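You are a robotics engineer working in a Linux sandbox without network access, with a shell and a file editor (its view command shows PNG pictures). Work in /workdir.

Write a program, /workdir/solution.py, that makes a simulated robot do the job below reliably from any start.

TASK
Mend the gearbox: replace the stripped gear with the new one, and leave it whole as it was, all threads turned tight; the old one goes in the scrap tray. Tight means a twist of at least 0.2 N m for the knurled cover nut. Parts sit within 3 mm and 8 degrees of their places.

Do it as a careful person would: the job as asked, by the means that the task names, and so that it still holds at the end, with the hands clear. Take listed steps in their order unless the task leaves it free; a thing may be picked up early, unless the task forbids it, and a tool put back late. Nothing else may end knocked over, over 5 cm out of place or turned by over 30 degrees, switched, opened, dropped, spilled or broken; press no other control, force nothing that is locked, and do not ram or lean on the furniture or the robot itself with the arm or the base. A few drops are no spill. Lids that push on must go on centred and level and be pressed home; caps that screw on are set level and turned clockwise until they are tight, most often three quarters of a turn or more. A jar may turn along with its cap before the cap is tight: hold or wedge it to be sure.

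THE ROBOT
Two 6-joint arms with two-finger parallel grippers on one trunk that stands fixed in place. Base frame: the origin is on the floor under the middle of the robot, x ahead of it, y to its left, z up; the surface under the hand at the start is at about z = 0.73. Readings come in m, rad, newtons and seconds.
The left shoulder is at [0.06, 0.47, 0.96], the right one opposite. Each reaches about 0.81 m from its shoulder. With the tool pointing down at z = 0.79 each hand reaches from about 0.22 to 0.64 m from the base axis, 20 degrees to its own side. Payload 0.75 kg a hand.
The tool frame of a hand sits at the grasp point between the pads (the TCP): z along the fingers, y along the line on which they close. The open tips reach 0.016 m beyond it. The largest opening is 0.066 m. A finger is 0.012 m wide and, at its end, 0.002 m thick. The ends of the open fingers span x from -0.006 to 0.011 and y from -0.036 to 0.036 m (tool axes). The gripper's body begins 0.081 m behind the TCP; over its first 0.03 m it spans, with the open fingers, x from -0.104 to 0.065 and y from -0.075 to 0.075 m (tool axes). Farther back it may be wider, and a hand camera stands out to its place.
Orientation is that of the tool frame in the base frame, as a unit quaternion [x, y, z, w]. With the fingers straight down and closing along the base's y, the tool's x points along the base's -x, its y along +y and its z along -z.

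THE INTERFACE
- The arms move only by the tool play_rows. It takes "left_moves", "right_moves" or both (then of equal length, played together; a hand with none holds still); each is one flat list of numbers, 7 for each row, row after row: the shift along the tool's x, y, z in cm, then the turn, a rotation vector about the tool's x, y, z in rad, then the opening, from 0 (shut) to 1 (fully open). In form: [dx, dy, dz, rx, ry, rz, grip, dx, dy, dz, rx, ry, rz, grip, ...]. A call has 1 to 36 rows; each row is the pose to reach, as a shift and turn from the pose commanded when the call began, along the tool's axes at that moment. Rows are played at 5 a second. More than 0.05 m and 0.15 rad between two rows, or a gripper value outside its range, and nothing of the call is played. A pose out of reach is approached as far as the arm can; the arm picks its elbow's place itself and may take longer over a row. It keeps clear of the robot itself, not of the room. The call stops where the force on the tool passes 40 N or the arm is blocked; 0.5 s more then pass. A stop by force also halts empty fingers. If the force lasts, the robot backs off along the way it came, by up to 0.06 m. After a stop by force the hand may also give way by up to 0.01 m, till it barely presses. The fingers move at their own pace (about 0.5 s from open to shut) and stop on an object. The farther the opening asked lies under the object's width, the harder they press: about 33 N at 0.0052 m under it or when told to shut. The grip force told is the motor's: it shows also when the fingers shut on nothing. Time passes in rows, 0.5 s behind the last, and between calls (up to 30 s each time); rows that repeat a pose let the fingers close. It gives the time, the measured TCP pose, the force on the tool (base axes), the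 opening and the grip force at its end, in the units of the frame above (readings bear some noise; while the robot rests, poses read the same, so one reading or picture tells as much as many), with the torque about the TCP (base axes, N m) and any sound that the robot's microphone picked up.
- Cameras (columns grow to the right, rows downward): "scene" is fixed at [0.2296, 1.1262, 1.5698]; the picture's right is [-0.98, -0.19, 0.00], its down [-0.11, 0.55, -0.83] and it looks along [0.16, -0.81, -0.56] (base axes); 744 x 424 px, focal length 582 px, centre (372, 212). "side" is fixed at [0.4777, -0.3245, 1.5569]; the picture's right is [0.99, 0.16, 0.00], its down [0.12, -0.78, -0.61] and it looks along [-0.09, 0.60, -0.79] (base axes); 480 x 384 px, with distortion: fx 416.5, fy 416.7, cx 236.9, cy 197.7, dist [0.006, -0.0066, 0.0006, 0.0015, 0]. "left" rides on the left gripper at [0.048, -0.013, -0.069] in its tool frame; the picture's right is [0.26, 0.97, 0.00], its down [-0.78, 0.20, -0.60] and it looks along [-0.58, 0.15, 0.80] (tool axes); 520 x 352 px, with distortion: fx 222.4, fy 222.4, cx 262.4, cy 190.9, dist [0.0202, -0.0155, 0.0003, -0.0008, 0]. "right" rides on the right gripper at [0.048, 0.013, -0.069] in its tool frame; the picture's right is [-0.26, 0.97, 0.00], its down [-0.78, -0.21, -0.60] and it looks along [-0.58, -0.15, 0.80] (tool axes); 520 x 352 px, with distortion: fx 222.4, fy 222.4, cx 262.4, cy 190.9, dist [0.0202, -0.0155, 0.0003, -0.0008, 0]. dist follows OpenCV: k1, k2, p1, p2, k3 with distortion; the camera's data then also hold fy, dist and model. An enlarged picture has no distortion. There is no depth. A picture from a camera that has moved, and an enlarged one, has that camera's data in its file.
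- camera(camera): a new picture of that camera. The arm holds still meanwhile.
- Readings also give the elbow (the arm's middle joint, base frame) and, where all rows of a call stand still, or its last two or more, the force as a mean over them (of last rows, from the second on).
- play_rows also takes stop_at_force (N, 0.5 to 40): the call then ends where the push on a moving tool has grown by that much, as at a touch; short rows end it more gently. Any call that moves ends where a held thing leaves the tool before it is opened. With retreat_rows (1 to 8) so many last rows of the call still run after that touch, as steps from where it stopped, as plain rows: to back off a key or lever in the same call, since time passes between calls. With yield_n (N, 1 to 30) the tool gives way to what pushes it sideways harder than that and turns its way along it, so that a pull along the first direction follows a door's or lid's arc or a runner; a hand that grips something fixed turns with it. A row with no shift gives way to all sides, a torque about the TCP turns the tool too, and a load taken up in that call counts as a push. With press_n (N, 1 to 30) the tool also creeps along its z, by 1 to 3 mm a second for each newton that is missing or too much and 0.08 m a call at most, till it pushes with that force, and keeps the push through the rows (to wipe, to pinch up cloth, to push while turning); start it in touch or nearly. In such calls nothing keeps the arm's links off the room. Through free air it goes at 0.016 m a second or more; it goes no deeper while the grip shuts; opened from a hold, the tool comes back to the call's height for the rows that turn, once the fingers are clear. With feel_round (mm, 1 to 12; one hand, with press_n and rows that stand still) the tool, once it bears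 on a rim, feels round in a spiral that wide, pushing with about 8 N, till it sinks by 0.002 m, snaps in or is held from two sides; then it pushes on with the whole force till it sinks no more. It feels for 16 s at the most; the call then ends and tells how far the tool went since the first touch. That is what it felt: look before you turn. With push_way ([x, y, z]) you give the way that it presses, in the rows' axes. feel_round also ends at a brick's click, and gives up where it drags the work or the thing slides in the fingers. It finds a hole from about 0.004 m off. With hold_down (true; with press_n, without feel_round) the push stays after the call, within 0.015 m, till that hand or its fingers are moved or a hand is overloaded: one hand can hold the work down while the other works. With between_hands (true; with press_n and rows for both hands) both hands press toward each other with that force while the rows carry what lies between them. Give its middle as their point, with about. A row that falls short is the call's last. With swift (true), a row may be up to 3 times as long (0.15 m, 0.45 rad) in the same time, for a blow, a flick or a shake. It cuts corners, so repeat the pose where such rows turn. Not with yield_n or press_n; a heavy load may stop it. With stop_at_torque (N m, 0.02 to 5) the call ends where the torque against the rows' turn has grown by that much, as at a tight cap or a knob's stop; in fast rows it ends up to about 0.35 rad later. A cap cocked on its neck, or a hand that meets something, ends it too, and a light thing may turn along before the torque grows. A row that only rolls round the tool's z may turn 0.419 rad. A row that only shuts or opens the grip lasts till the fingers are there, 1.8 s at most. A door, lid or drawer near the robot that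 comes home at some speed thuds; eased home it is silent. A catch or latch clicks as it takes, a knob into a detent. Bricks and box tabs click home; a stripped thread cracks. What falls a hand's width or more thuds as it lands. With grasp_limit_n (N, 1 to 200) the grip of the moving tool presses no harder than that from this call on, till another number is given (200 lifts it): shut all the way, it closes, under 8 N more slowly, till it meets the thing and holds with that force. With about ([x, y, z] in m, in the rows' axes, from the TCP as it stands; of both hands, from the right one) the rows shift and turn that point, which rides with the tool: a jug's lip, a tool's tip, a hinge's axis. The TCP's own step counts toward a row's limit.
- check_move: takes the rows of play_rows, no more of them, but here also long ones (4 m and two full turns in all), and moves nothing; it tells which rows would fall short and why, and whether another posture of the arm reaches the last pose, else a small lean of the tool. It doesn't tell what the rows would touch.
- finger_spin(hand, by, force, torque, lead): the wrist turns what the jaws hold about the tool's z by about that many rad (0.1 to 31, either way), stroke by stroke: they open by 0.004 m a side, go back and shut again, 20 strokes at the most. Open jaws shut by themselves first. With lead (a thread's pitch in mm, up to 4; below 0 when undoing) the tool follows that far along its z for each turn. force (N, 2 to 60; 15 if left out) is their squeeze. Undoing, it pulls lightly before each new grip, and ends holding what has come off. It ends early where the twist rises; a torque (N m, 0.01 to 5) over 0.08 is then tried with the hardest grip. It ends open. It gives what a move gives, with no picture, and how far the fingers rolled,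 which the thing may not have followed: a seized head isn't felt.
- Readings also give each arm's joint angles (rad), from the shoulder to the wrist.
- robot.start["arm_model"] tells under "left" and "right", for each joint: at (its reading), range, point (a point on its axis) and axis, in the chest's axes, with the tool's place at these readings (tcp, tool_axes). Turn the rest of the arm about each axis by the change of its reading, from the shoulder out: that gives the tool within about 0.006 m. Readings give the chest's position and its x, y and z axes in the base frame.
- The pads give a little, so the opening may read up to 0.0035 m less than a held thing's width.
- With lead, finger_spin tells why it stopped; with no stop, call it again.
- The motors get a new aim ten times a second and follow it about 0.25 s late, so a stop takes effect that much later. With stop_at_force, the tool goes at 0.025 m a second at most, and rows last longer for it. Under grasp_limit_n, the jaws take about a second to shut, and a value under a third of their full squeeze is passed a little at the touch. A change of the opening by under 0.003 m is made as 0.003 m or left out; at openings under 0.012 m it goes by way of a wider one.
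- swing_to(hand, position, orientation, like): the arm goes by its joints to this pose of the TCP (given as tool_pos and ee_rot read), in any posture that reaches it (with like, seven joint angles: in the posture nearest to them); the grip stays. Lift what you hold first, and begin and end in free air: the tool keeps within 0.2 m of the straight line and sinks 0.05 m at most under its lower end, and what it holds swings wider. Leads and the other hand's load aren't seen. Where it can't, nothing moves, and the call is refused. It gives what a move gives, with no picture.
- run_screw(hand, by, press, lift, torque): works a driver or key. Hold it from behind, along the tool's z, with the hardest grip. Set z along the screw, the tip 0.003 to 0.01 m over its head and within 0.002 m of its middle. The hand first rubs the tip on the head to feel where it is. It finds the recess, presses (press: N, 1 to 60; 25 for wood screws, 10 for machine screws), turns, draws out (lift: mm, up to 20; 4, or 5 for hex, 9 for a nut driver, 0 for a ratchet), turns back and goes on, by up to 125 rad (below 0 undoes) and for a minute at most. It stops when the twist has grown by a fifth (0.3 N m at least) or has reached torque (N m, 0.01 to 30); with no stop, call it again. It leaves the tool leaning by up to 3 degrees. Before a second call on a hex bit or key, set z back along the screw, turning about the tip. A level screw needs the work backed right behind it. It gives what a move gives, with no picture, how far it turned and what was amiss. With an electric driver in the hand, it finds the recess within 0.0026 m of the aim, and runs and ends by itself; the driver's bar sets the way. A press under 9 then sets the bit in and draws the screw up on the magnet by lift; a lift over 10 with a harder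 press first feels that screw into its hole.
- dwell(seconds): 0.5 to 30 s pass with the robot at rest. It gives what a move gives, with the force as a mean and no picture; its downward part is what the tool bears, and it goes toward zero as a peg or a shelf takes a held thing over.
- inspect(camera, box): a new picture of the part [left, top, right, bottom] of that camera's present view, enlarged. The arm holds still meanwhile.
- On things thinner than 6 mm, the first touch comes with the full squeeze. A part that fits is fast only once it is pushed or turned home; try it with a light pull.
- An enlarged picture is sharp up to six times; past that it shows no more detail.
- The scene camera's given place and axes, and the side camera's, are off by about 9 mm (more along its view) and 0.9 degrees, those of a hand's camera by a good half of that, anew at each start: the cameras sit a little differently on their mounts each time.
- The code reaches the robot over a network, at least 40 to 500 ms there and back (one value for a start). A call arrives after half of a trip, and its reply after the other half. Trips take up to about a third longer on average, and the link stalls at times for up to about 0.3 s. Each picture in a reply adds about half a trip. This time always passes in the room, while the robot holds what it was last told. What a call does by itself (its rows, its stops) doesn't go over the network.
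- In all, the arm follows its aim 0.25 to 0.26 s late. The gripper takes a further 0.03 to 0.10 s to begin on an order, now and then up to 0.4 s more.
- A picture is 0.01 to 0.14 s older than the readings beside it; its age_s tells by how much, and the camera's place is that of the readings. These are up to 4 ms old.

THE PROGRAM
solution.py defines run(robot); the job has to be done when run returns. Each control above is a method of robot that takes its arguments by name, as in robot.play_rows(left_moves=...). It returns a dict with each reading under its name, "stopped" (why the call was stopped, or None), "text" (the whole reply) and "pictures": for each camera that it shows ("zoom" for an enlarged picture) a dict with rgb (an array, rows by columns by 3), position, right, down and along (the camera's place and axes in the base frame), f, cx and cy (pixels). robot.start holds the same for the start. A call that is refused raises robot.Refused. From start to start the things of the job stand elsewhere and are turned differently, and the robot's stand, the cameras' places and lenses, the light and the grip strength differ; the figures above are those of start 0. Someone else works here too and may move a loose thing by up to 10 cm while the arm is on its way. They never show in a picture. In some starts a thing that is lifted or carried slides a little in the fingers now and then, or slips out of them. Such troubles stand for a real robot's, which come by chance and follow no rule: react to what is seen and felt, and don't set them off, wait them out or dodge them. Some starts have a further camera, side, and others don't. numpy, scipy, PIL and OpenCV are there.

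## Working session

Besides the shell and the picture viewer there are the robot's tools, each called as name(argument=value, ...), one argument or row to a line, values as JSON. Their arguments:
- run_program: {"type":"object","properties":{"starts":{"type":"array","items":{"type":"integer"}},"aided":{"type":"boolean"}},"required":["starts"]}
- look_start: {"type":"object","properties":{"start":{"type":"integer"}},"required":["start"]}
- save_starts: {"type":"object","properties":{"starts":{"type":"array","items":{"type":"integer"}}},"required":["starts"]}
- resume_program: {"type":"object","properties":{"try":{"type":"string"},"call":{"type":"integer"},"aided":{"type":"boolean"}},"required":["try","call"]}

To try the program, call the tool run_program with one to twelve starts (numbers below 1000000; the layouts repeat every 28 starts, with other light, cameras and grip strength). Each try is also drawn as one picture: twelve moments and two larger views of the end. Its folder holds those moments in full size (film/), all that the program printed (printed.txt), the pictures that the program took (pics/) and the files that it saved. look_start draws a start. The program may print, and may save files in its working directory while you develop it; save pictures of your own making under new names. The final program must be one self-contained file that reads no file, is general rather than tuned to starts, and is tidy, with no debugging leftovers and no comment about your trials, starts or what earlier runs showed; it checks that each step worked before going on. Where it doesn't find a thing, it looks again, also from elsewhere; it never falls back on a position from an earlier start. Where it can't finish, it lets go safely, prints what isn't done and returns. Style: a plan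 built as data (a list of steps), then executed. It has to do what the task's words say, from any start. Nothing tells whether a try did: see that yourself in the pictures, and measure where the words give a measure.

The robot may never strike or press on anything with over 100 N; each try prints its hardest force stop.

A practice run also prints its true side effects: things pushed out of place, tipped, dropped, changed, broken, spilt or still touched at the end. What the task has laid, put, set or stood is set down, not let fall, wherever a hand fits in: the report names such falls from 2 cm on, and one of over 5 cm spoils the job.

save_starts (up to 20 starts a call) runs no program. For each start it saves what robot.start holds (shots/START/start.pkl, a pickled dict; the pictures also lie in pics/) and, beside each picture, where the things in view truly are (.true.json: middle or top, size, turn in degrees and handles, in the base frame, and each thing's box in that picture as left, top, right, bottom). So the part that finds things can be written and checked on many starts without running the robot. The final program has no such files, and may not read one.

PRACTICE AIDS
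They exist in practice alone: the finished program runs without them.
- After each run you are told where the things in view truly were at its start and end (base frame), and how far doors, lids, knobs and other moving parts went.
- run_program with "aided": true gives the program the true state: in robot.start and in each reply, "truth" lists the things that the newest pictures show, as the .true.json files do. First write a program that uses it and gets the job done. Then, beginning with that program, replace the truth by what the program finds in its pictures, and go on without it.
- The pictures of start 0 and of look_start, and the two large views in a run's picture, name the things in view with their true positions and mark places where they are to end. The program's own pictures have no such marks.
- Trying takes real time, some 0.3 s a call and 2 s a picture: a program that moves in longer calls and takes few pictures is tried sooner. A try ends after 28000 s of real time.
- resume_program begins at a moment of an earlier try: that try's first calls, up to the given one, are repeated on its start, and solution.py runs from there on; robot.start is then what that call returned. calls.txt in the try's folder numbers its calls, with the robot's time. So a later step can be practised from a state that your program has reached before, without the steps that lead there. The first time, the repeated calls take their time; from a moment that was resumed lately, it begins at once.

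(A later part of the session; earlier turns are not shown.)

```bash
cd /workdir && cat src/e_arm.py
```

```text
# ---------------------------------------------------------------- the arms

JOINTS = [0, 1, 3, 4, 5, 6]
OPEN = 66
HARDEST = 200
BEAR = 2.5
SAG_PER_REACH = np.array([0, 50, 28, 0, 0, 0]) * 1e-3
PLAY_PER_REACH = np.array([0, 25, 0, 0, 0, 0]) * 1e-3


class Arm:
    """Moves one arm by its readings, allowing for the sag and the friction of its joints."""

    def __init__(self, robot, side):
        self.robot, self.side = robot, side
        self.outward = 1 if side == 'left' else -1
        self.mirror = np.array([self.outward, 1, 1, self.outward, 1, self.outward])
        model, chest = robot.start['arm_model'][side], np.array(robot.start['chest position'])
        self.zero, self.limits = np.array(model['at'])[JOINTS] * self.mirror, np.array(model['range'])[JOINTS]
        self.pivots = np.array(model['point'])[JOINTS] + chest
        self.axes = np.array(model['axis'])[JOINTS] * self.mirror[:, None]
        self.axes /= np.linalg.norm(self.axes, axis=1)[:, None]
        self.rest = pose(Rotation.from_matrix(np.array(model['tool_axes']).T).as_matrix(), model['tcp'] + chest)
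        self.stretch = np.linalg.norm(np.diff(self.pivots[[1, 2, 4]], axis=0), axis=1).sum()
        self.length = np.linalg.norm(self.rest[:3, 3] - self.pivots[4])
        self.sag, self.play = np.zeros(6), np.array([2, 2.5, 5, 1.5, 2.5, 2]) * 1e-3
        self.variance = np.tile(np.diag([5e-3, 1e-3]) ** 2, (6, 1, 1))
        self.opening = 1.0
        self.note(robot.start)
        self.aim = self.aim_for(self.q)

    def forward(self, q):
        """The tool's pose at these joint angles, and its Jacobian."""
        T, axes, pivots = np.eye(4), [], []
        for axis, pivot, angle in zip(self.axes, self.pivots, q - self.zero):
            axes.append(T[:3, :3] @ axis)
            pivots.append(apply(T, pivot))
            R = turn(axis * angle)
            T = T @ pose(R, pivot - R @ pivot)
        T = T @ self.rest
        return T, np.c_[np.cross(axes, T[:3, 3] - pivots), axes].T

    def solve(self, goal, q):
        """The joint angles nearest to q that reach goal, or None."""
        q = np.array(q)
        for _ in range(40):
            T, J = self.forward(q)
            miss = np.r_[goal[:3, 3] - T[:3, 3], turn_vector(goal[:3, :3] @ T[:3, :3].T)]
            if np.abs(miss).max() < 1e-6:
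                return q
            step = np.linalg.solve(J.T @ J + 1e-7 * np.eye(6), J.T @ miss)
            q += step * min(1, 0.4 / np.abs(step).max())
        return None

    def posture(self, goal):
        """Joint angles for goal with the elbow up and clear of the joints' limits, or None."""
        wrist = goal[:3, 3] - self.length * goal[:3, 2] - self.pivots[1]
        waist, span = -np.arctan2(wrist[1], wrist[0]), np.linalg.norm(wrist)
        if span > self.stretch - 1.5 * MM:
            return None
        bend = np.arccos(span / self.stretch)
        shoulder, elbow = np.arccos(wrist[2] / span) - bend - 0.2, 2 * bend + 0.2
        q = self.solve(goal, [waist, shoulder, elbow, 0, np.pi - shoulder - elbow, wrap(waist + heading(goal) + np.pi)])
        if q is None:
            return None
        q[5] = wrap(q[5])
        inside = (q > self.limits[:, 0] + 0.08).all() and (q < self.limits[:, 1] - 0.08).all()
        return q if inside and q[4] > 0.25 else None

    def lag(self, q, way=0):
        """How far each joint stays behind its aim when it comes to q from this way (1, -1, or 0 at rest)."""
        levers = self.forward(q)[1][2]
        return self.sag + SAG_PER_REACH * levers + way * (self.play + PLAY_PER_REACH * np.abs(levers))

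    def aim_for(self, q, way=0):
        return self.forward(q + self.lag(q, way))[0]

    def note(self, reply):
        q = np.array(reply[self.side + '_joint angles'])[JOINTS] * self.mirror
        T, J = self.forward(q)
        self.q = q + np.linalg.pinv(J[:3]) @ (reply[self.side + '_tool_pos'] - T[:3, 3])
        self.read = self.forward(self.q)[0]
        self.gap = reply[self.side + '_grip_width'] / MM

    def send(self, aims, **options):
        """Play these poses as rows. The only stop that is no trouble is one at a torque asked for."""
        for first in range(0, len(aims), 36):
            rows = []
            for T in aims[first:first + 36]:
                step = inv(self.aim) @ T
                rows += [*100 * step[:3, 3], *turn_vector(step[:3, :3]), self.opening]
            try:
                reply = self.robot.play_rows(**{self.side + '_moves': [float(x) for x in rows]}, **options)
            except self.robot.Refused as refusal:
                raise Trouble(f'a move was refused: {refusal}')
            self.aim = T
            self.note(reply)
            if reply['stopped'] or any('out of reach' in key for key in reply):
                self.aim = self.read
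                self.variance[:, 0, 0] += 8e-3 ** 2
                if 'torque' not in (reply['stopped'] or ''):
                    raise Trouble(f"the {self.side} hand stopped: {reply['stopped'] or 'out of reach'}")
                break
        return reply

    def learn(self, goal, way, travel):
        """Update each joint's sag and play from how far it stayed behind its goal."""
        for j, miss in enumerate(goal - self.q):
            self.variance[j] += np.diag([5e-4 + 0.01 * min(travel, 0.2), 1e-4]) ** 2
            if way[j]:
                h = np.array([1, way[j]])
                gain = self.variance[j] @ h / (h @ self.variance[j] @ h + 2.5e-3 ** 2)
                self.sag[j] += gain[0] * miss
                self.play[j] = max(0, self.play[j] + gain[1] * miss)
                self.variance[j] -= np.outer(gain, h @ self.variance[j])

    def follow(self, path, free):
        """Go through these joint angles; free tells that nothing is touched on the way."""
        start, stuck, way, aims = self.q, self.q, np.zeros(6), []
        for q in path:
            moves = np.abs(q - stuck) > 3e-4
            way, stuck = np.where(moves, np.sign(q - stuck), way), np.where(moves, q, stuck)
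            if not aims:
                aims.append(self.aim_for(start, 0.8 * way))
            aims.append(self.aim_for(q, way))
        self.send(aims + [aims[-1], aims[-1], self.aim_for(path[-1])])
        if free:
            self.learn(path[-1], way, np.abs(self.q - start).max())

    def glide(self, goal, step, free):
        """Go to goal in a straight line, by step (m) a row at most."""
        end = self.posture(goal)
        if end is None:
            raise Trouble(f'the {self.side} hand cannot reach {np.round(goal[:3, 3], 3)}')
        swing = max(apart(self.read, goal)[1], np.abs(end - self.q).max())
        count = int(np.ceil(max(2, 1.5 * apart(self.read, goal)[0] / step, 1.5 * swing / 0.11)))
        path = []
        for t in np.arange(1, count + 1) / count:
            t = t * t * (3 - 2 * t)
            q = self.q + t * (end - self.q)
            on_line = self.solve(pose(self.forward(q)[0][:3, :3], (1 - t) * self.read[:3, 3] + t * goal[:3, 3]), q)
            path.append(q if on_line is None else on_line)
        self.follow(path, free)

    def roll_to(self, angle):
        """Turn the last joint alone."""
        count = int(np.ceil(abs(angle - self.q[5]) / 0.41))
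        turns = np.linspace(0, self.q[5] - angle, count + 1)
        self.send([self.aim @ flat(yaw=a) for a in [*turns[1:], turns[-1]]])

    def jaws(self, gap, force=HARDEST):
        if gap == 0 or self.opening != gap / OPEN:
            self.opening = gap / OPEN
            self.send([self.aim], grasp_limit_n=force)


class Hand(Arm):
    """An arm with its camera, which shows how far the fingers truly are from where they are read."""

    def __init__(self, robot, side):
        self.load = None
        super().__init__(robot, side)
        self.home = pose(down(0), (0.28, 0.42 * self.outward, 1.05))
        self.lens = robot.start['pictures'][side]
        self.mount = inv(self.read) @ camera_pose(self.lens)
        self.lean, self.rise, self.flange = np.eye(3), 0.0, np.eye(4)
        self.levelled_at = None

    @property
    def tool(self):
        return pose(self.lean @ self.read[:3, :3], self.read[:3, 3] + self.rise * UP) @ self.flange

    @property
    def eye(self):
        return self.tool @ self.mount

    def as_read(self, T):
        T = T @ inv(self.flange)
        return pose(self.lean.T @ T[:3, :3], T[:3, 3] - self.rise * UP)

    def note(self, reply):
        super().note(reply)
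        if self.load:
            self.load.pose = self.tool @ self.load.grip

    def slack(self, tools):
        """For many poses at once: how far the arm stays short of its full stretch, its roll, and its wrist's bend."""
        wrists = tools[:, :3, 3] - self.length * tools[:, :3, 2] @ self.lean - self.pivots[1]
        rolls = np.arctan2(-tools[:, 0, 1], tools[:, 1, 1]) - np.arctan2(wrists[:, 1], wrists[:, 0])
        spans, outward = np.linalg.norm(wrists, axis=1), wrists[:, :2] / np.linalg.norm(wrists[:, :2], axis=1)[:, None]
        forearms = np.arccos(wrists[:, 2] / spans) + np.arccos(np.minimum(spans / self.stretch, 1))
        bends = np.pi - forearms - np.arcsin((tools[:, :2, 2] * outward).sum(1))
        return self.stretch - spans, wrap(rolls), bends

    def within_reach(self, T):
        """T, drawn toward the shoulder as far as is needed to reach it well."""
        inward = (self.pivots[1] - T[:3, 3]) * (1, 1, 0)
        poses = np.array([flat(*inward * share) @ T for share in np.arange(0, 0.5, 0.01)])
        return poses[np.argmax(self.slack(poses)[0] > 6 * MM)]

    def go(self, T, step=0.04, free=True):
        self.glide(self.as_read(T), step, free)
        if self.load and self.gap < self.load.width - 5:
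            raise Trouble(f'the {self.load.name} slipped out of the fingers')

    def carry(self, T, step=0.01, free=True):
        """Bring the load to T; tells by how much (mm) it stayed higher."""
        self.go(T @ inv(self.load.grip), step, free)
        return (self.load.pose[2, 3] - T[2, 3]) / MM

    def settle(self, T, free=True):
        """Go to T again and again till the tool comes to rest near enough to it."""
        for within in np.linspace(0.7, 1.3, 8) * MM:
            if aside(T, self.tool) < within and apart(T, self.tool)[0] < 2 * within and apart(T, self.tool)[1] < DEG:
                return
            self.go(T, 0.005, free)

    def along(self, tools):
        """The joint angles that lead through these poses, each near the one before."""
        path = [self.q]
        for T in tools:
            path.append(self.solve(self.as_read(T), path[-1]))
            if path[-1] is None:
                raise Trouble(f'the {self.side} hand cannot reach {np.round(T[:3, 3], 3)}')
        return path[1:]

    def circle(self, T, radius):
        """Spiral out from T to this radius, and come back."""
        t = np.arange(1, 33) / 32
        shifts = radius * np.minimum(np.minimum(t / 0.6, 1), 8 * (1 - t)) * np.exp(6j * np.pi * t)
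        self.follow(self.along(flat(shift.real, shift.imag) @ T for shift in shifts), free=False)

    def twist(self, centre, start, angle, pace, **options):
        """From the pose start, turn clockwise round the upright through the pose centre and bear down along the thread."""
        count = int(np.ceil(abs(angle) / pace))
        path = self.along(centre @ flat(z=-(a / (2 * np.pi) * PITCH + BEAR) * MM, yaw=-a) @ inv(centre) @ start
                          for a in np.arange(1, count + 1) * angle / count)
        return self.send([self.aim_for(q) for q in path + path[-1:] * (count < 36)], **options)

    def picture(self, points, eye):
        """The part of the camera's view that holds these points, enlarged; all of it for no points."""
        size = np.array(self.lens['rgb'].shape[1::-1])
        low, high = 0 * size, size
        if points is not None:
            local = apply(inv(eye), points)
            pixels = (self.lens['cx'], self.lens['cy']) + self.lens['f'] * local[:, :2] / np.maximum(local[:, 2:], 0.01)
            low, high = np.clip(pixels.min(0), 0, size), np.clip(pixels.max(0), 0, size)
        half = size / 2 * np.clip(((high - low) / size).max(), 0.2, 1)
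        middle = np.clip((low + high) / 2, half, size - half)
        box = [int(round(x)) for x in (*middle - half, *middle + half)]
        return View(self.robot.inspect(camera=self.side, box=box)['pictures']['zoom'], eye)

    def calibrate(self):
        """Find the camera's true place on the gripper from the fingers in its picture."""
        shape, mount = finger_shape(self.gap), self.mount
        towards = mount[:3, 3] / np.linalg.norm(mount[:3, 3])
        for span, reach, depths in ((0.07, 0.025, range(-21, 22, 3)), (0.046, 0.002, (0, -2, 2))):
            view = self.picture([(0, y, 0.012) for y in (-span, span)], mount)
            guesses = [flat(*towards * d * MM) for d in sorted(depths, key=abs)]
            T, quality = view.locate(shape, guesses, reach, (0.01, 0.01, 0.01, 0.01), keep=8)
            DBG('fingers', self, view, shape, T, quality)
            mount = inv(T) @ mount
        if quality < 0.65:
            raise Trouble(f'the {self.side} camera does not show its fingers clearly')
        self.mount = mount

    def view(self, points=None, margin=0.0, of_load=False):
        """A view of these points, less what the fingers and their load hide."""
        if points is not None:
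            points = np.vstack([points + (x, y, 0) for x in (-margin, margin) for y in (-margin, margin)])
        view = self.picture(points, self.eye)
        for side in (-1, 1):
            for hull in FINGER_HULLS:
                view.block(apply(self.tool, (np.array(hull) + (0, self.gap / 2, 0)) * (MM, side * MM, MM)))
        if self.load and not of_load:
            edges = apply(self.load.pose, self.load.shape.points)
            for piece in edges[:, None] if self.load.clear else [edges]:
                view.block(piece)
        return view

    def sight(self, thing, guesses, reach, rise, lean, turns=None):
        """Fit a thing within reach (m) of one of the guesses; it may be off by rise in height and by lean in tilt."""
        view = self.view(apply(guesses[0], thing.shape.points), reach + 3 * MM, thing is self.load)
        if thing.silhouette:
            view.trace_only(thing.colour)
        starts = [guess @ flat(yaw=a) for guess in guesses for a in (thing.turns if turns is None else turns)]
        T, quality = view.locate(thing.shape, starts, reach, (reach, rise, lean, 0.1), keep=5 + len(guesses))
        DBG(thing.name, self, view, thing.shape, T, quality)
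        return T if quality > thing.enough else None

    def look(self, thing, guess, reach, turns=None):
        """Find a level thing of known height; what it shows of tilt and height is the arm's own error."""
        drift = 1 if self.levelled_at is None else np.dot(apart(self.read, self.levelled_at), (1, 0.04))
        T = self.sight(thing, [guess], reach, min(8, 0.5 + 20 * drift) * MM, min(0.06, 0.003 + 0.08 * drift), turns)
        if T is None or abs(T[2, 3] - guess[2, 3]) > 20 * MM or tilt(T) > 9 * DEG:
            return None
        if thing.silhouette:
            return flat(*T[:2, 3], guess[2, 3], heading(T))
        seen = inv(self.tool) @ T
        self.lean = turn(np.cross(T[:3, 2], UP)) @ self.lean
        self.rise += (guess - self.tool @ seen)[2, 3]
        self.levelled_at = self.read
        if self.load:
            self.load.pose = self.tool @ self.load.grip
        return levelled(self.tool @ seen)

    def check_load(self):
        """Measure how the load sits in the fingers."""
        part = self.load
        slid = [self.tool @ pose(turn([0, pitch * DEG, 0]), PAD + shift * MM * UP) @ flat(*-PAD) @ part.grip
                for shift in (0, -4, 4) for pitch in (0, -10, 10, -20, 20)]
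        for guesses, reach in ((slid[:1], 3 * MM), (slid, 7 * MM)):
            T = self.sight(part, guesses, reach, 2 * MM, 0.06)
            if T is not None:
                part.pose, part.grip = T, inv(self.tool) @ T
                return
        raise Trouble(f'the {part.name} is not in the fingers as it should be')

    def true_up(self, sightings):
        """Fit how the fingers sit on the roll axis to views of one level thing at several rolls."""
        def errors(x):
            return pose(turn([*x[:2], 0]), [*x[2:4], 0]), turn([*x[4:], 0]) @ self.lean

        def spread(x):
            flange, lean = errors(x)
            seen = np.array([pose(lean @ read[:3, :3], read[:3, 3]) @ flange @ T for read, T in sightings])
            tops = seen[:, :3, 3] + 0.08 * seen[:, :3, 2]
            return np.r_[(tops - tops.mean(0)).ravel() / 3e-4, seen[:, :2, 2].ravel() / 3e-3,
                         x[:2] / 0.03, x[2:4] / 4e-3]

        self.flange, self.lean = errors(least_squares(spread, np.zeros(6)).x)
```

```bash
cd /workdir && cat src/f_things.py src/g_bench.py src/h_route.py
```

```text
# ---------------------------------------------------------------- the things, and how they are spotted from afar

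RED, BLUE, TAN, LIGHT = (1, -0.5, -0.5), (-1, 0, 1), (1, 0, -1), (0.2, 0.2, 0.2)
TILTS = np.array([0, 10, -10, 20, -20, 28, -28]) * DEG


@dataclass(eq=False)
class Thing:
    """Sizes are in mm. Its outline, at the height level, stands out in colour; with either_way, or by lack of it.

    With silhouette, its shape is only the outline of that colour. A fit has to be better than enough.
    """
    name: str
    size: tuple
    level: float
    colour: tuple
    shape: Shape = None
    either_way: bool = False
    silhouette: bool = False
    enough: float = 0.45
    pose: np.ndarray = None

    @property
    def round(self):
        return self.size[0] == self.size[1]

    @property
    def turns(self):
        """The turns about its axis that a fit starts from."""
        if self.round:
            return wrap(np.arange(0, self.shape.period - 1e-6, 3 * DEG), self.shape.period)
        return wrap(np.arange(0, 180, 6) * DEG, np.pi) if self.silhouette else np.array([0, -4, 4, -8, 8, -12, 12]) * DEG

    def distance(self, points):
        """How far these points lie from it."""
        local, half = apply(inv(self.pose), points), np.array(self.size) * MM / 2
        beyond = np.maximum(np.abs(local - (0, 0, half[2])) - half, 0)
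        if self.round:
            return np.hypot(np.maximum(np.hypot(local[..., 0], local[..., 1]) - half[0], 0), beyond[..., 2])
        return np.linalg.norm(beyond, axis=-1)

    def edges_from_above(self, view, grid, power):
        """The slope of its colour on this level grid, as complex numbers of length 1 at most, and where it is seen."""
        pixels = view.project(grid)
        seen = (pixels > 2).all(2) & (pixels < view.size - 3).all(2) & (view.sample(view.blocked, pixels) == 0)
        tint = cv2.GaussianBlur(view.tint(self.colour), (0, 0), 0.8)
        tint = cv2.GaussianBlur(view.sample(tint, pixels), (0, 0), 0.8)
        slope = (cv2.Sobel(tint, cv2.CV_32F, 1, 0) + 1j * cv2.Sobel(tint, cv2.CV_32F, 0, 1)) / 8
        grain = max(0.004, 5 * np.median(np.abs(slope[seen]))) if seen.any() else 1
        return seen * np.abs(slope) ** 2 / (np.abs(slope) ** 2 + grain ** 2) * np.exp(1j * power * np.angle(slope)), seen

    def spot(self, views, centre, reach, height=0):
        """Its likeliest poses within reach (m) of centre, standing at this height, each with a score up to 1."""
        cell, power = np.clip(self.size[0] / 20, 1.5, 4) * MM, 2 if self.either_way else 1
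        pad = int(np.hypot(*self.size[:2]) / 2 * MM / cell) + 2
        steps = np.arange(-int(reach / cell) - pad, int(reach / cell) + pad + 1) * cell
        xs, ys = np.meshgrid(centre[0] + steps, centre[1] + steps)
        grid = np.dstack([xs, ys, 0 * xs + BOARD_Z + (height + self.level) * MM])
        fields, seen = zip(*(self.edges_from_above(view, grid, power) for view in views))
        field = sum(fields) / np.maximum(sum(seen), 1)
        field = cv2.GaussianBlur(np.dstack([field.real, field.imag]).astype(np.float32), (0, 0), 1.2)
        rim, (a, b) = Shape(), np.array(self.size[:2]) / 2
        rim.rim(circle(a - 1) if self.round else rectangle(a, b), 0, one_sided=True, step=1)
        yaws, scores = [0] if self.round else np.linspace(0, np.pi, int(1.6 * pad), endpoint=False), []
        for yaw in yaws:
            points, normals = (rim.edges[:, k:k + 2] @ (1, 1j) * np.exp(1j * yaw) for k in (0, 6))
            stencil, inward = np.zeros((2 * pad + 1, 2 * pad + 1, 2), np.float32), (-normals) ** power / len(points)
            cells = np.round(np.c_[points.imag, points.real] / cell).astype(int) + pad
            np.add.at(stencil, tuple(cells.T), np.c_[inward.real, inward.imag])
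            scores.append(cv2.matchTemplate(field, stencil, cv2.TM_CCORR))
        best, which = np.max(scores, 0), np.argmax(scores, 0)
        peaks = sorted(np.argwhere(best >= cv2.dilate(best, np.ones((pad, pad)))), key=lambda at: -best[tuple(at)])
        return [(flat(xs[0, j + pad], ys[i + pad, 0], BOARD_Z + height * MM, yaws[which[i, j]]), best[i, j])
                for i, j in peaks[:8]]


@dataclass(eq=False)
class Part(Thing):
    """A part of the gearbox. It is held at the height hold, where it is width wide, with the force squeeze.

    On the housing it sits at shaft, with its foot at the height seat; on its way down it may catch at the gates.
    Its place is 'seat', 'shaft' (on it, but not home), 'board', 'tray', 'hand', or None while that is not known.
    """
    slot: str = 'middle'
    hold: float = 24.4
    width: float = 14
    squeeze: float = 12
    shaft: float = 0
    seat: float = 37
    gates: tuple = (MIDDLE_TIP, TEETH_TOP)
    clear: bool = False
    place: str = 'seat'
    grip: np.ndarray = None

    @property
    def spins(self):
        """The turns about its axis that make no difference to where it is."""
        return np.array([flat(yaw=a) for a in (np.arange(12) * 30 * DEG if self.round else [0])])

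    @property
    def grasps(self):
        """The poses of the tool that hold it, in its own frame."""
        return np.array([pose(down(yaw) @ turn([0, a, 0]), (self.hold + 5 * abs(np.sin(a))) * MM * UP) @ flat(*-PAD)
                         for a in TILTS for yaw in ([0] if self.round else [0, np.pi])])


def gearbox_parts():
    gear = dict(size=(51, 51, 26), level=8)
    return [Part('nut', (26, 26, 15), 15, RED, nut_shape(),
                 slot='nut', hold=10.5, width=26, squeeze=HARDEST, seat=78, gates=(MIDDLE_TIP,)),
            Part('cover', (148, 38, 8), 8, LIGHT, cover_shape(),
                 slot='cover', hold=6.5, width=38, seat=64, gates=(MIDDLE_TIP, SIDE_TIP), clear=True, enough=0.52),
            Part('output gear', (51, 51, 26), 17.5, BLUE, output_gear_shape(),
                 slot='output', shaft=SHAFT_X, gates=(SIDE_TIP, TEETH_TOP)),
            Part('stripped gear', **gear, colour=TAN, shape=middle_gear_shape(), enough=0.38),
            Part('new gear', **gear, colour=LIGHT, shape=middle_gear_shape(), place='board')]


# ---------------------------------------------------------------- knowing where things are

ON_HOUSING = ('seat', 'shaft')
WORK_MIDDLE, WORK_REACH = (0.40, 0.05), 0.45
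ROUGHLY = 0.035


class Bench:
    """The hands and the things on the board: where they are, and how to get about between them."""

    def __init__(self, robot):
        self.hands = [Hand(robot, side) for side in ('left', 'right')]
        self.parts = {part.name: part for part in gearbox_parts()}
        self.board = Thing('board', (640, 320, 0), -2, TAN, either_way=True)
        self.behind = Thing('things behind the board', (900, 200, 300), 0, LIGHT)
        self.tray = Thing('scrap tray', (85, 110, 22), 12, RED, tray_shape(), silhouette=True, enough=0.6)
        self.housing = Thing('housing', (152, 70, 87), 36, LIGHT, either_way=True, enough=0.5)
        self.pinion = Thing('motor pinion', (27, 27, 26), 8, TAN, motor_pinion_shape())
        self.missing, self.unknown = set(), []

    @property
    def holder(self):
        return next((hand for hand in self.hands if hand.load), None)

    def obstacles(self, but=()):
        things = [self.housing, self.tray, self.behind, *self.unknown]
        things += [part for part in self.parts.values() if part.place == 'board']
        return [thing for thing in things if thing.pose is not None and thing not in but]

    def on_shaft(self, part, height, yaw=0.0):
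        return self.housing.pose @ flat(part.shaft * MM, 0, height * MM, yaw)

    def height(self, T):
        return (T[2, 3] - BOARD_Z) / MM

    def travel(self, hand, goal):
        """Take the hand to goal, up and over what stands between, once the other one is out of its way."""
        for other in self.hands:
            if other is not hand and aside(other.tool, other.home) > 0.04:
                self.cross(other, other.home)
        self.cross(hand, goal)

    def cross(self, hand, goal):
        start, load = hand.tool, hand.load
        points = apply(load.grip, load.shape.points) if load else np.array([(0, y, 0.017) for y in (-0.04, 0.04)])
        hang = max(-(points @ T[2, :3]).min() + 0.03 * (np.pi - tilt(T)) for T in (start, goal))
        width = max(np.linalg.norm(points[:, :2], axis=1).max(), 0.06) + 0.015
        track = np.linspace(start[:3, 3], goal[:3, 3], 30) * (1, 1, 0) + BOARD_Z * UP
        tops = [thing.size[2] for thing in self.obstacles([self.behind]) if thing.distance(track).min() < width]
        level = BOARD_Z + (max(tops + [10]) + 13) * MM + hang
        if aside(start, goal) > 5 * MM or apart(start, goal)[1] > 0.15:
            if start[2, 3] < level - 4 * MM:
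                hand.go(flat(z=level - start[2, 3]) @ start, 0.015, free=False)
            if goal[2, 3] < level - 4 * MM:
                hand.go(flat(z=level - goal[2, 3]) @ goal, 0.03)
        hand.go(goal, 0.03)

    def see(self, hand, thing, reach, guess=None, turns=None):
        """Look for a thing within reach (m) of where it was, or of guess, and note where it is now."""
        mounted = [part for part in self.parts.values() if part.place in ON_HOUSING]
        self.housing.shape = housing_shape(tuple(part.slot for part in mounted))
        T = hand.look(thing, levelled(thing.pose if guess is None else guess), reach, turns)
        if T is None:
            return False
        if thing is self.housing and thing.pose is not None:
            T = T @ flat(yaw=np.pi * (abs(wrap(heading(T) - heading(thing.pose))) > np.pi / 2))
            for part in mounted:
                part.pose = T @ inv(thing.pose) @ part.pose
        thing.pose = T
        return True

    def expect(self, hand, thing, reach=ROUGHLY):
        """As see, for a thing that has to be there."""
        if not self.see(hand, thing, reach):
            self.missing.add(thing)
            raise Trouble(f'the {thing.name} is not where it was')

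    def look_closer(self, thing):
        """Look at a thing from near by with the nearer hand, and give that hand."""
        hand = min(self.hands, key=lambda hand: np.linalg.norm(thing.pose[:3, 3] - hand.pivots[1]))
        way = thing.pose[:3, 3] - hand.pivots[1]
        above = pose(down(np.arctan2(way[1], way[0])), (*thing.pose[:2, 3], BOARD_Z + 0.16))
        hand.jaws(OPEN)
        self.travel(hand, hand.within_reach(above))
        self.expect(hand, thing)
        return hand

    def vantages(self, hand):
        """Poses from which the hand sees its side of the board."""
        return [pose(turn([0, -pitch, 0]) @ down(0), (0.27, y * hand.outward, 1.01))
                for y in (0.15, 0.01, 0.33) for pitch in (0.1, 0.45)]

    def search(self):
        """Look over the board from one place after another till nothing is missing."""
        side = next((thing.pose[1, 3] for thing in self.missing if thing.pose is not None), 1)
        hands = [self.holder] if self.holder else sorted(self.hands, key=lambda hand: -hand.outward * side)
        for hand, vantage in ((hand, T) for k in (0, 2, 4) for hand in hands for T in self.vantages(hand)[k:k + 2]):
            if not hand.load:
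                hand.jaws(OPEN)
            self.travel(hand, vantage)
            view = hand.view()
            DBG('wide', hand, view, None, flat(), 0)
            for thing in sorted(self.missing, key=lambda thing: -thing.size[0]):
                view.eye = hand.eye
                if self.recognise(hand, view, thing):
                    self.missing.remove(thing)
            if not self.missing:
                return
        raise Trouble('not found: ' + ', '.join(thing.name for thing in self.missing))

    def recognise(self, hand, view, thing):
        """Try the likeliest places of a thing in a wide view, each with a closer look."""
        guesses, turns = thing.spot([view], WORK_MIDDLE, WORK_REACH), None
        others = self.obstacles(self.missing)
        if thing is self.housing:
            nut, turns = self.parts['nut'], np.arange(0, np.pi, 5 * DEG)
            if nut.place in ON_HOUSING:
                guesses = nut.spot([view], WORK_MIDDLE, WORK_REACH, NUT_HOME)[:3] + guesses[:2]
        guesses = [flat(*T[:2, 3], BOARD_Z, heading(T)) for T, score in guesses
                   if score > 0.25 and all(other.distance(T[:3, 3] * (1, 1, 0) + BOARD_Z * UP) > 0 for other in others)]
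        if not any(self.see(hand, thing, 0.025, guess, turns) for guess in guesses[:4]):
            return False
        if thing is self.housing and self.parts['cover'].pose is None:
            view.eye = hand.eye
            self.note_gearbox(view)
        if isinstance(thing, Part):
            thing.place = 'board'
        return True

    def note_gearbox(self, view):
        """Tell the housing's ends apart by the blue output gear, and note where its parts are."""
        def blueness(T):
            ring = np.c_[circle(16, (SHAFT_X, 0)), np.full(48, 55)] * MM
            return np.median(np.log(view.sample(view.rgb, view.project(apply(T, ring))[None])[0] + 20.0) @ BLUE)

        self.housing.pose = max((self.housing.pose @ flat(yaw=a) for a in (0, np.pi)), key=blueness)
        for part in self.parts.values():
            if part.place == 'seat':
                part.pose = self.on_shaft(part, NUT_HOME if part.slot == 'nut' else part.seat)

    def square_up(self):
        """Correct the nearer hand's heading, so that the housing is in the same place from near and from afar."""
        hand = self.look_closer(self.housing)
        near = self.housing.pose
        self.travel(hand, min(self.vantages(hand)[::2], key=lambda T: abs(aside(T, near) - 0.2)))
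        if self.see(hand, self.housing, ROUGHLY):
            seen, true = ((T - hand.tool)[:2, 3] @ (1, 1j) for T in (self.housing.pose, near))
            hand.lean = turn([0, 0, np.angle(true / seen)]) @ hand.lean
        return hand

    def find_board(self):
        """Find the board round the housing by its orange rim."""
        hand, views = self.square_up(), []
        for vantage in self.vantages(hand):
            self.travel(hand, vantage)
            self.see(hand, self.housing, ROUGHLY)
            views.append(hand.view())
            T, score = self.board.spot(views, self.housing.pose[:2, 3], 0.13)[0]
            DBG('board', hand, views[-1], None, T, score)
            if len(views) > 1 and score > 0.2:
                self.board.pose = T @ flat(yaw=np.pi * (T[0, 1] < 0))
                self.behind.pose = self.board.pose @ flat(y=0.33)
                return
        raise Trouble('not found: the board')

    def over_housing(self, part):
        """Bring the better placed hand over the part's shaft, its camera looking across the housing."""
        above = self.on_shaft(part, 125)[:3, 3]
        tools = np.array([pose(down(heading(self.housing.pose) + a), above) for a in (np.pi / 2, -np.pi / 2)])
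        hand = max(self.hands, key=lambda hand: hand.slack(tools)[0][0])
        hand.jaws(OPEN)
        self.travel(hand, tools[np.abs(hand.slack(tools)[1]).argmin()])
        return hand

    def find_on_shaft(self, hand, part):
        """With the hand over the housing: whether the part is on its shaft, and if so, how far down."""
        self.expect(hand, self.housing)
        yaw = heading(inv(self.housing.pose) @ part.pose)
        heights = (NUT_HOME, 75, part.seat) if part.slot == 'nut' else (part.seat, part.gates[-1])
        T = hand.sight(part, [self.on_shaft(part, height, yaw) for height in heights], 3 * MM, 2 * MM, 0.03)
        if T is None or aside(T, self.on_shaft(part, 0)) > 3 * MM:
            part.place = None
            return False
        part.pose, part.place = T, 'seat' if self.height(T) < part.seat + 2.5 else 'shaft'
        return True


# ---------------------------------------------------------------- choosing hands, grasps and resting places

RELAY_COST = 4.0
NEAREST = 0.29


class Planner(Bench):
    """Weighs the ways to bring a part to a place: with one hand, or by way of a free spot on the board."""

    def goal(self, part, place):
        return raised(self.tray.pose, 4) if place == 'tray' else self.on_shaft(part, part.seat)

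    def strain(self, hand, part, place, poses, grasps):
        """How awkward it is to hold the part at each pose, in each of its spins, with each grasp."""
        tools = poses[:, None, None] @ part.spins[:, None] @ grasps
        shape, tools = tools.shape[:3], tools.reshape(-1, 4, 4)
        lifted = tools.copy()
        lifted[:, 2, 3] = BOARD_Z + 0.14
        (low, roll, bend), (high, _, _) = hand.slack(tools), hand.slack(lifted)
        slack, cost = np.minimum(low, high), np.full(len(tools), np.inf)
        k = np.nonzero((slack > 0.010) & (np.abs(roll) < 2.6) & (bend > 0.4))[0]
        tools, half = tools[k], part.width / 2 + 6
        hull = np.array([(x, side * y, z) for side in (-1, 1) for x, y, z in (
            (3, half + 2, 16), (12, half + 16, -16), (-12, half + 16, -16), (27, half + 36, -48), (-25, half + 33, -48),
            (70, 35, -55), (65, 75, -81), (-20, 75, -81), (-104, 75, -81), (-104, 25, -81))]) * MM
        points = hull @ tools[:, :3, :3].transpose(0, 2, 1) + tools[:, None, :3, 3]
        around = self.obstacles([part, self.housing if place in ON_HOUSING else self.tray if place == 'tray' else None])
        room = np.min([thing.distance(points).min(1) for thing in around], 0)
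        slant = np.arccos(np.clip(-tools[:, 2, 2], -1, 1)) / (10 * DEG)
        cramp = 30 * np.maximum(0.06 - slack[k], 0) + 2 * np.maximum(0.7 - bend[k], 0) + 0.02 / (room + 1e-3)
        cost[k] = slant + 0.15 * np.abs(roll[k]) + cramp
        if place in ON_HOUSING:
            cost[k] += 2 * slant + part.round * np.abs(tools[:, :3, 0] @ self.housing.pose[:3, 0])
        return cost.reshape(shape)

    def spots(self, part):
        """The poses in which the part can rest on the board, and how cramped each is."""
        radius = part.size[1] / 2 * MM
        span = (part.size[0] - part.size[1]) / 2 * MM
        poses = np.array([self.board.pose @ flat(x, y, 0, yaw) for x in np.arange(-0.28, 0.281, 0.02)
                          for y in np.arange(-0.12, 0.101, 0.02) for yaw in np.arange(1 if part.round else 6) * np.pi / 6])
        points = poses[:, None, :3, 3] + np.linspace(-span, span, 5)[:, None] * poses[:, None, :3, 0]
        inside = (np.array(self.board.size[:2]) * MM / 2 - np.abs(apply(inv(self.board.pose), points)[..., :2])).min((1, 2))
        room = np.min([thing.distance(points).min(1) - 0.015 * (thing is self.housing)
                       for thing in self.obstacles([part])] + [inside], 0) - radius
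        room[poses[:, 0, 3] < NEAREST] = 0
        way = np.linalg.norm(poses[:, :2, 3] - part.pose[:2, 3], axis=1)
        return poses[room > 0.012], (np.maximum(0.04 - room, 0) * 100 + 2 * way)[room > 0.012]

    def onward(self, hand, part, place, grasps):
        """For each grasp of this hand: the cost of getting the part to place, and where to put it down first."""
        def least(hand, place, poses, grasps):
            return self.strain(hand, part, place, poses, grasps).min(1)

        direct = np.full(len(grasps), np.inf)
        if place != 'board':
            goal = self.goal(part, place)[None]
            direct = least(hand, place, goal, grasps)[0]
        spots, costs = self.spots(part)
        if not len(spots):
            return direct, [None] * len(grasps)
        if place == 'board':
            costs = costs + 5 * np.maximum(0.15 - np.abs(spots[:, 1, 3]), 0)
        else:
            costs = costs + RELAY_COST + np.min([(least(other, 'board', spots, part.grasps)
                                                  + least(other, place, goal, part.grasps)).min(1) for other in self.hands], 0)
        costs = costs[:, None] + least(hand, 'board', spots, grasps)
        stops = [spots[k] if cost < alone else None for k, cost, alone in zip(costs.argmin(0), costs.min(0), direct)]
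        return np.minimum(direct, costs.min(0)), stops

    def best_grasp(self, part, place):
        """The hand that is to take the part to place, and its tool's pose in the part's frame."""
        choices = []
        for hand in self.hands:
            taking = self.strain(hand, part, part.place, part.pose[None], part.grasps)[0]
            if np.isfinite(taking).any():
                costs = taking + self.onward(hand, part, place, part.grasps)[0]
                spin, k = np.unravel_index(costs.argmin(), costs.shape)
                choices.append((costs[spin, k], hand, part.spins[spin] @ part.grasps[k]))
        cost, hand, grasp = min(choices, key=lambda choice: choice[0], default=(np.inf, None, None))
        if not np.isfinite(cost):
            raise Trouble(f'no hand can bring the {part.name} to its place')
        return hand, grasp

    def best_stop(self, hand, place):
        """Where the hand is to put its load on its way to place: the kind of place, and the load's pose."""
        part = hand.load
        grasp = inv(part.grip)[None]
        (cost,), (stop,) = self.onward(hand, part, place, grasp)
        if not np.isfinite(cost):
            if place == 'board':
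                raise Trouble(f'there is no room for the {part.name}')
            return self.best_stop(hand, 'board')
        place, T = (place, self.goal(part, place)) if stop is None else ('board', stop)
        return place, T @ part.spins[self.strain(hand, part, place, T[None], grasp).argmin()]
```

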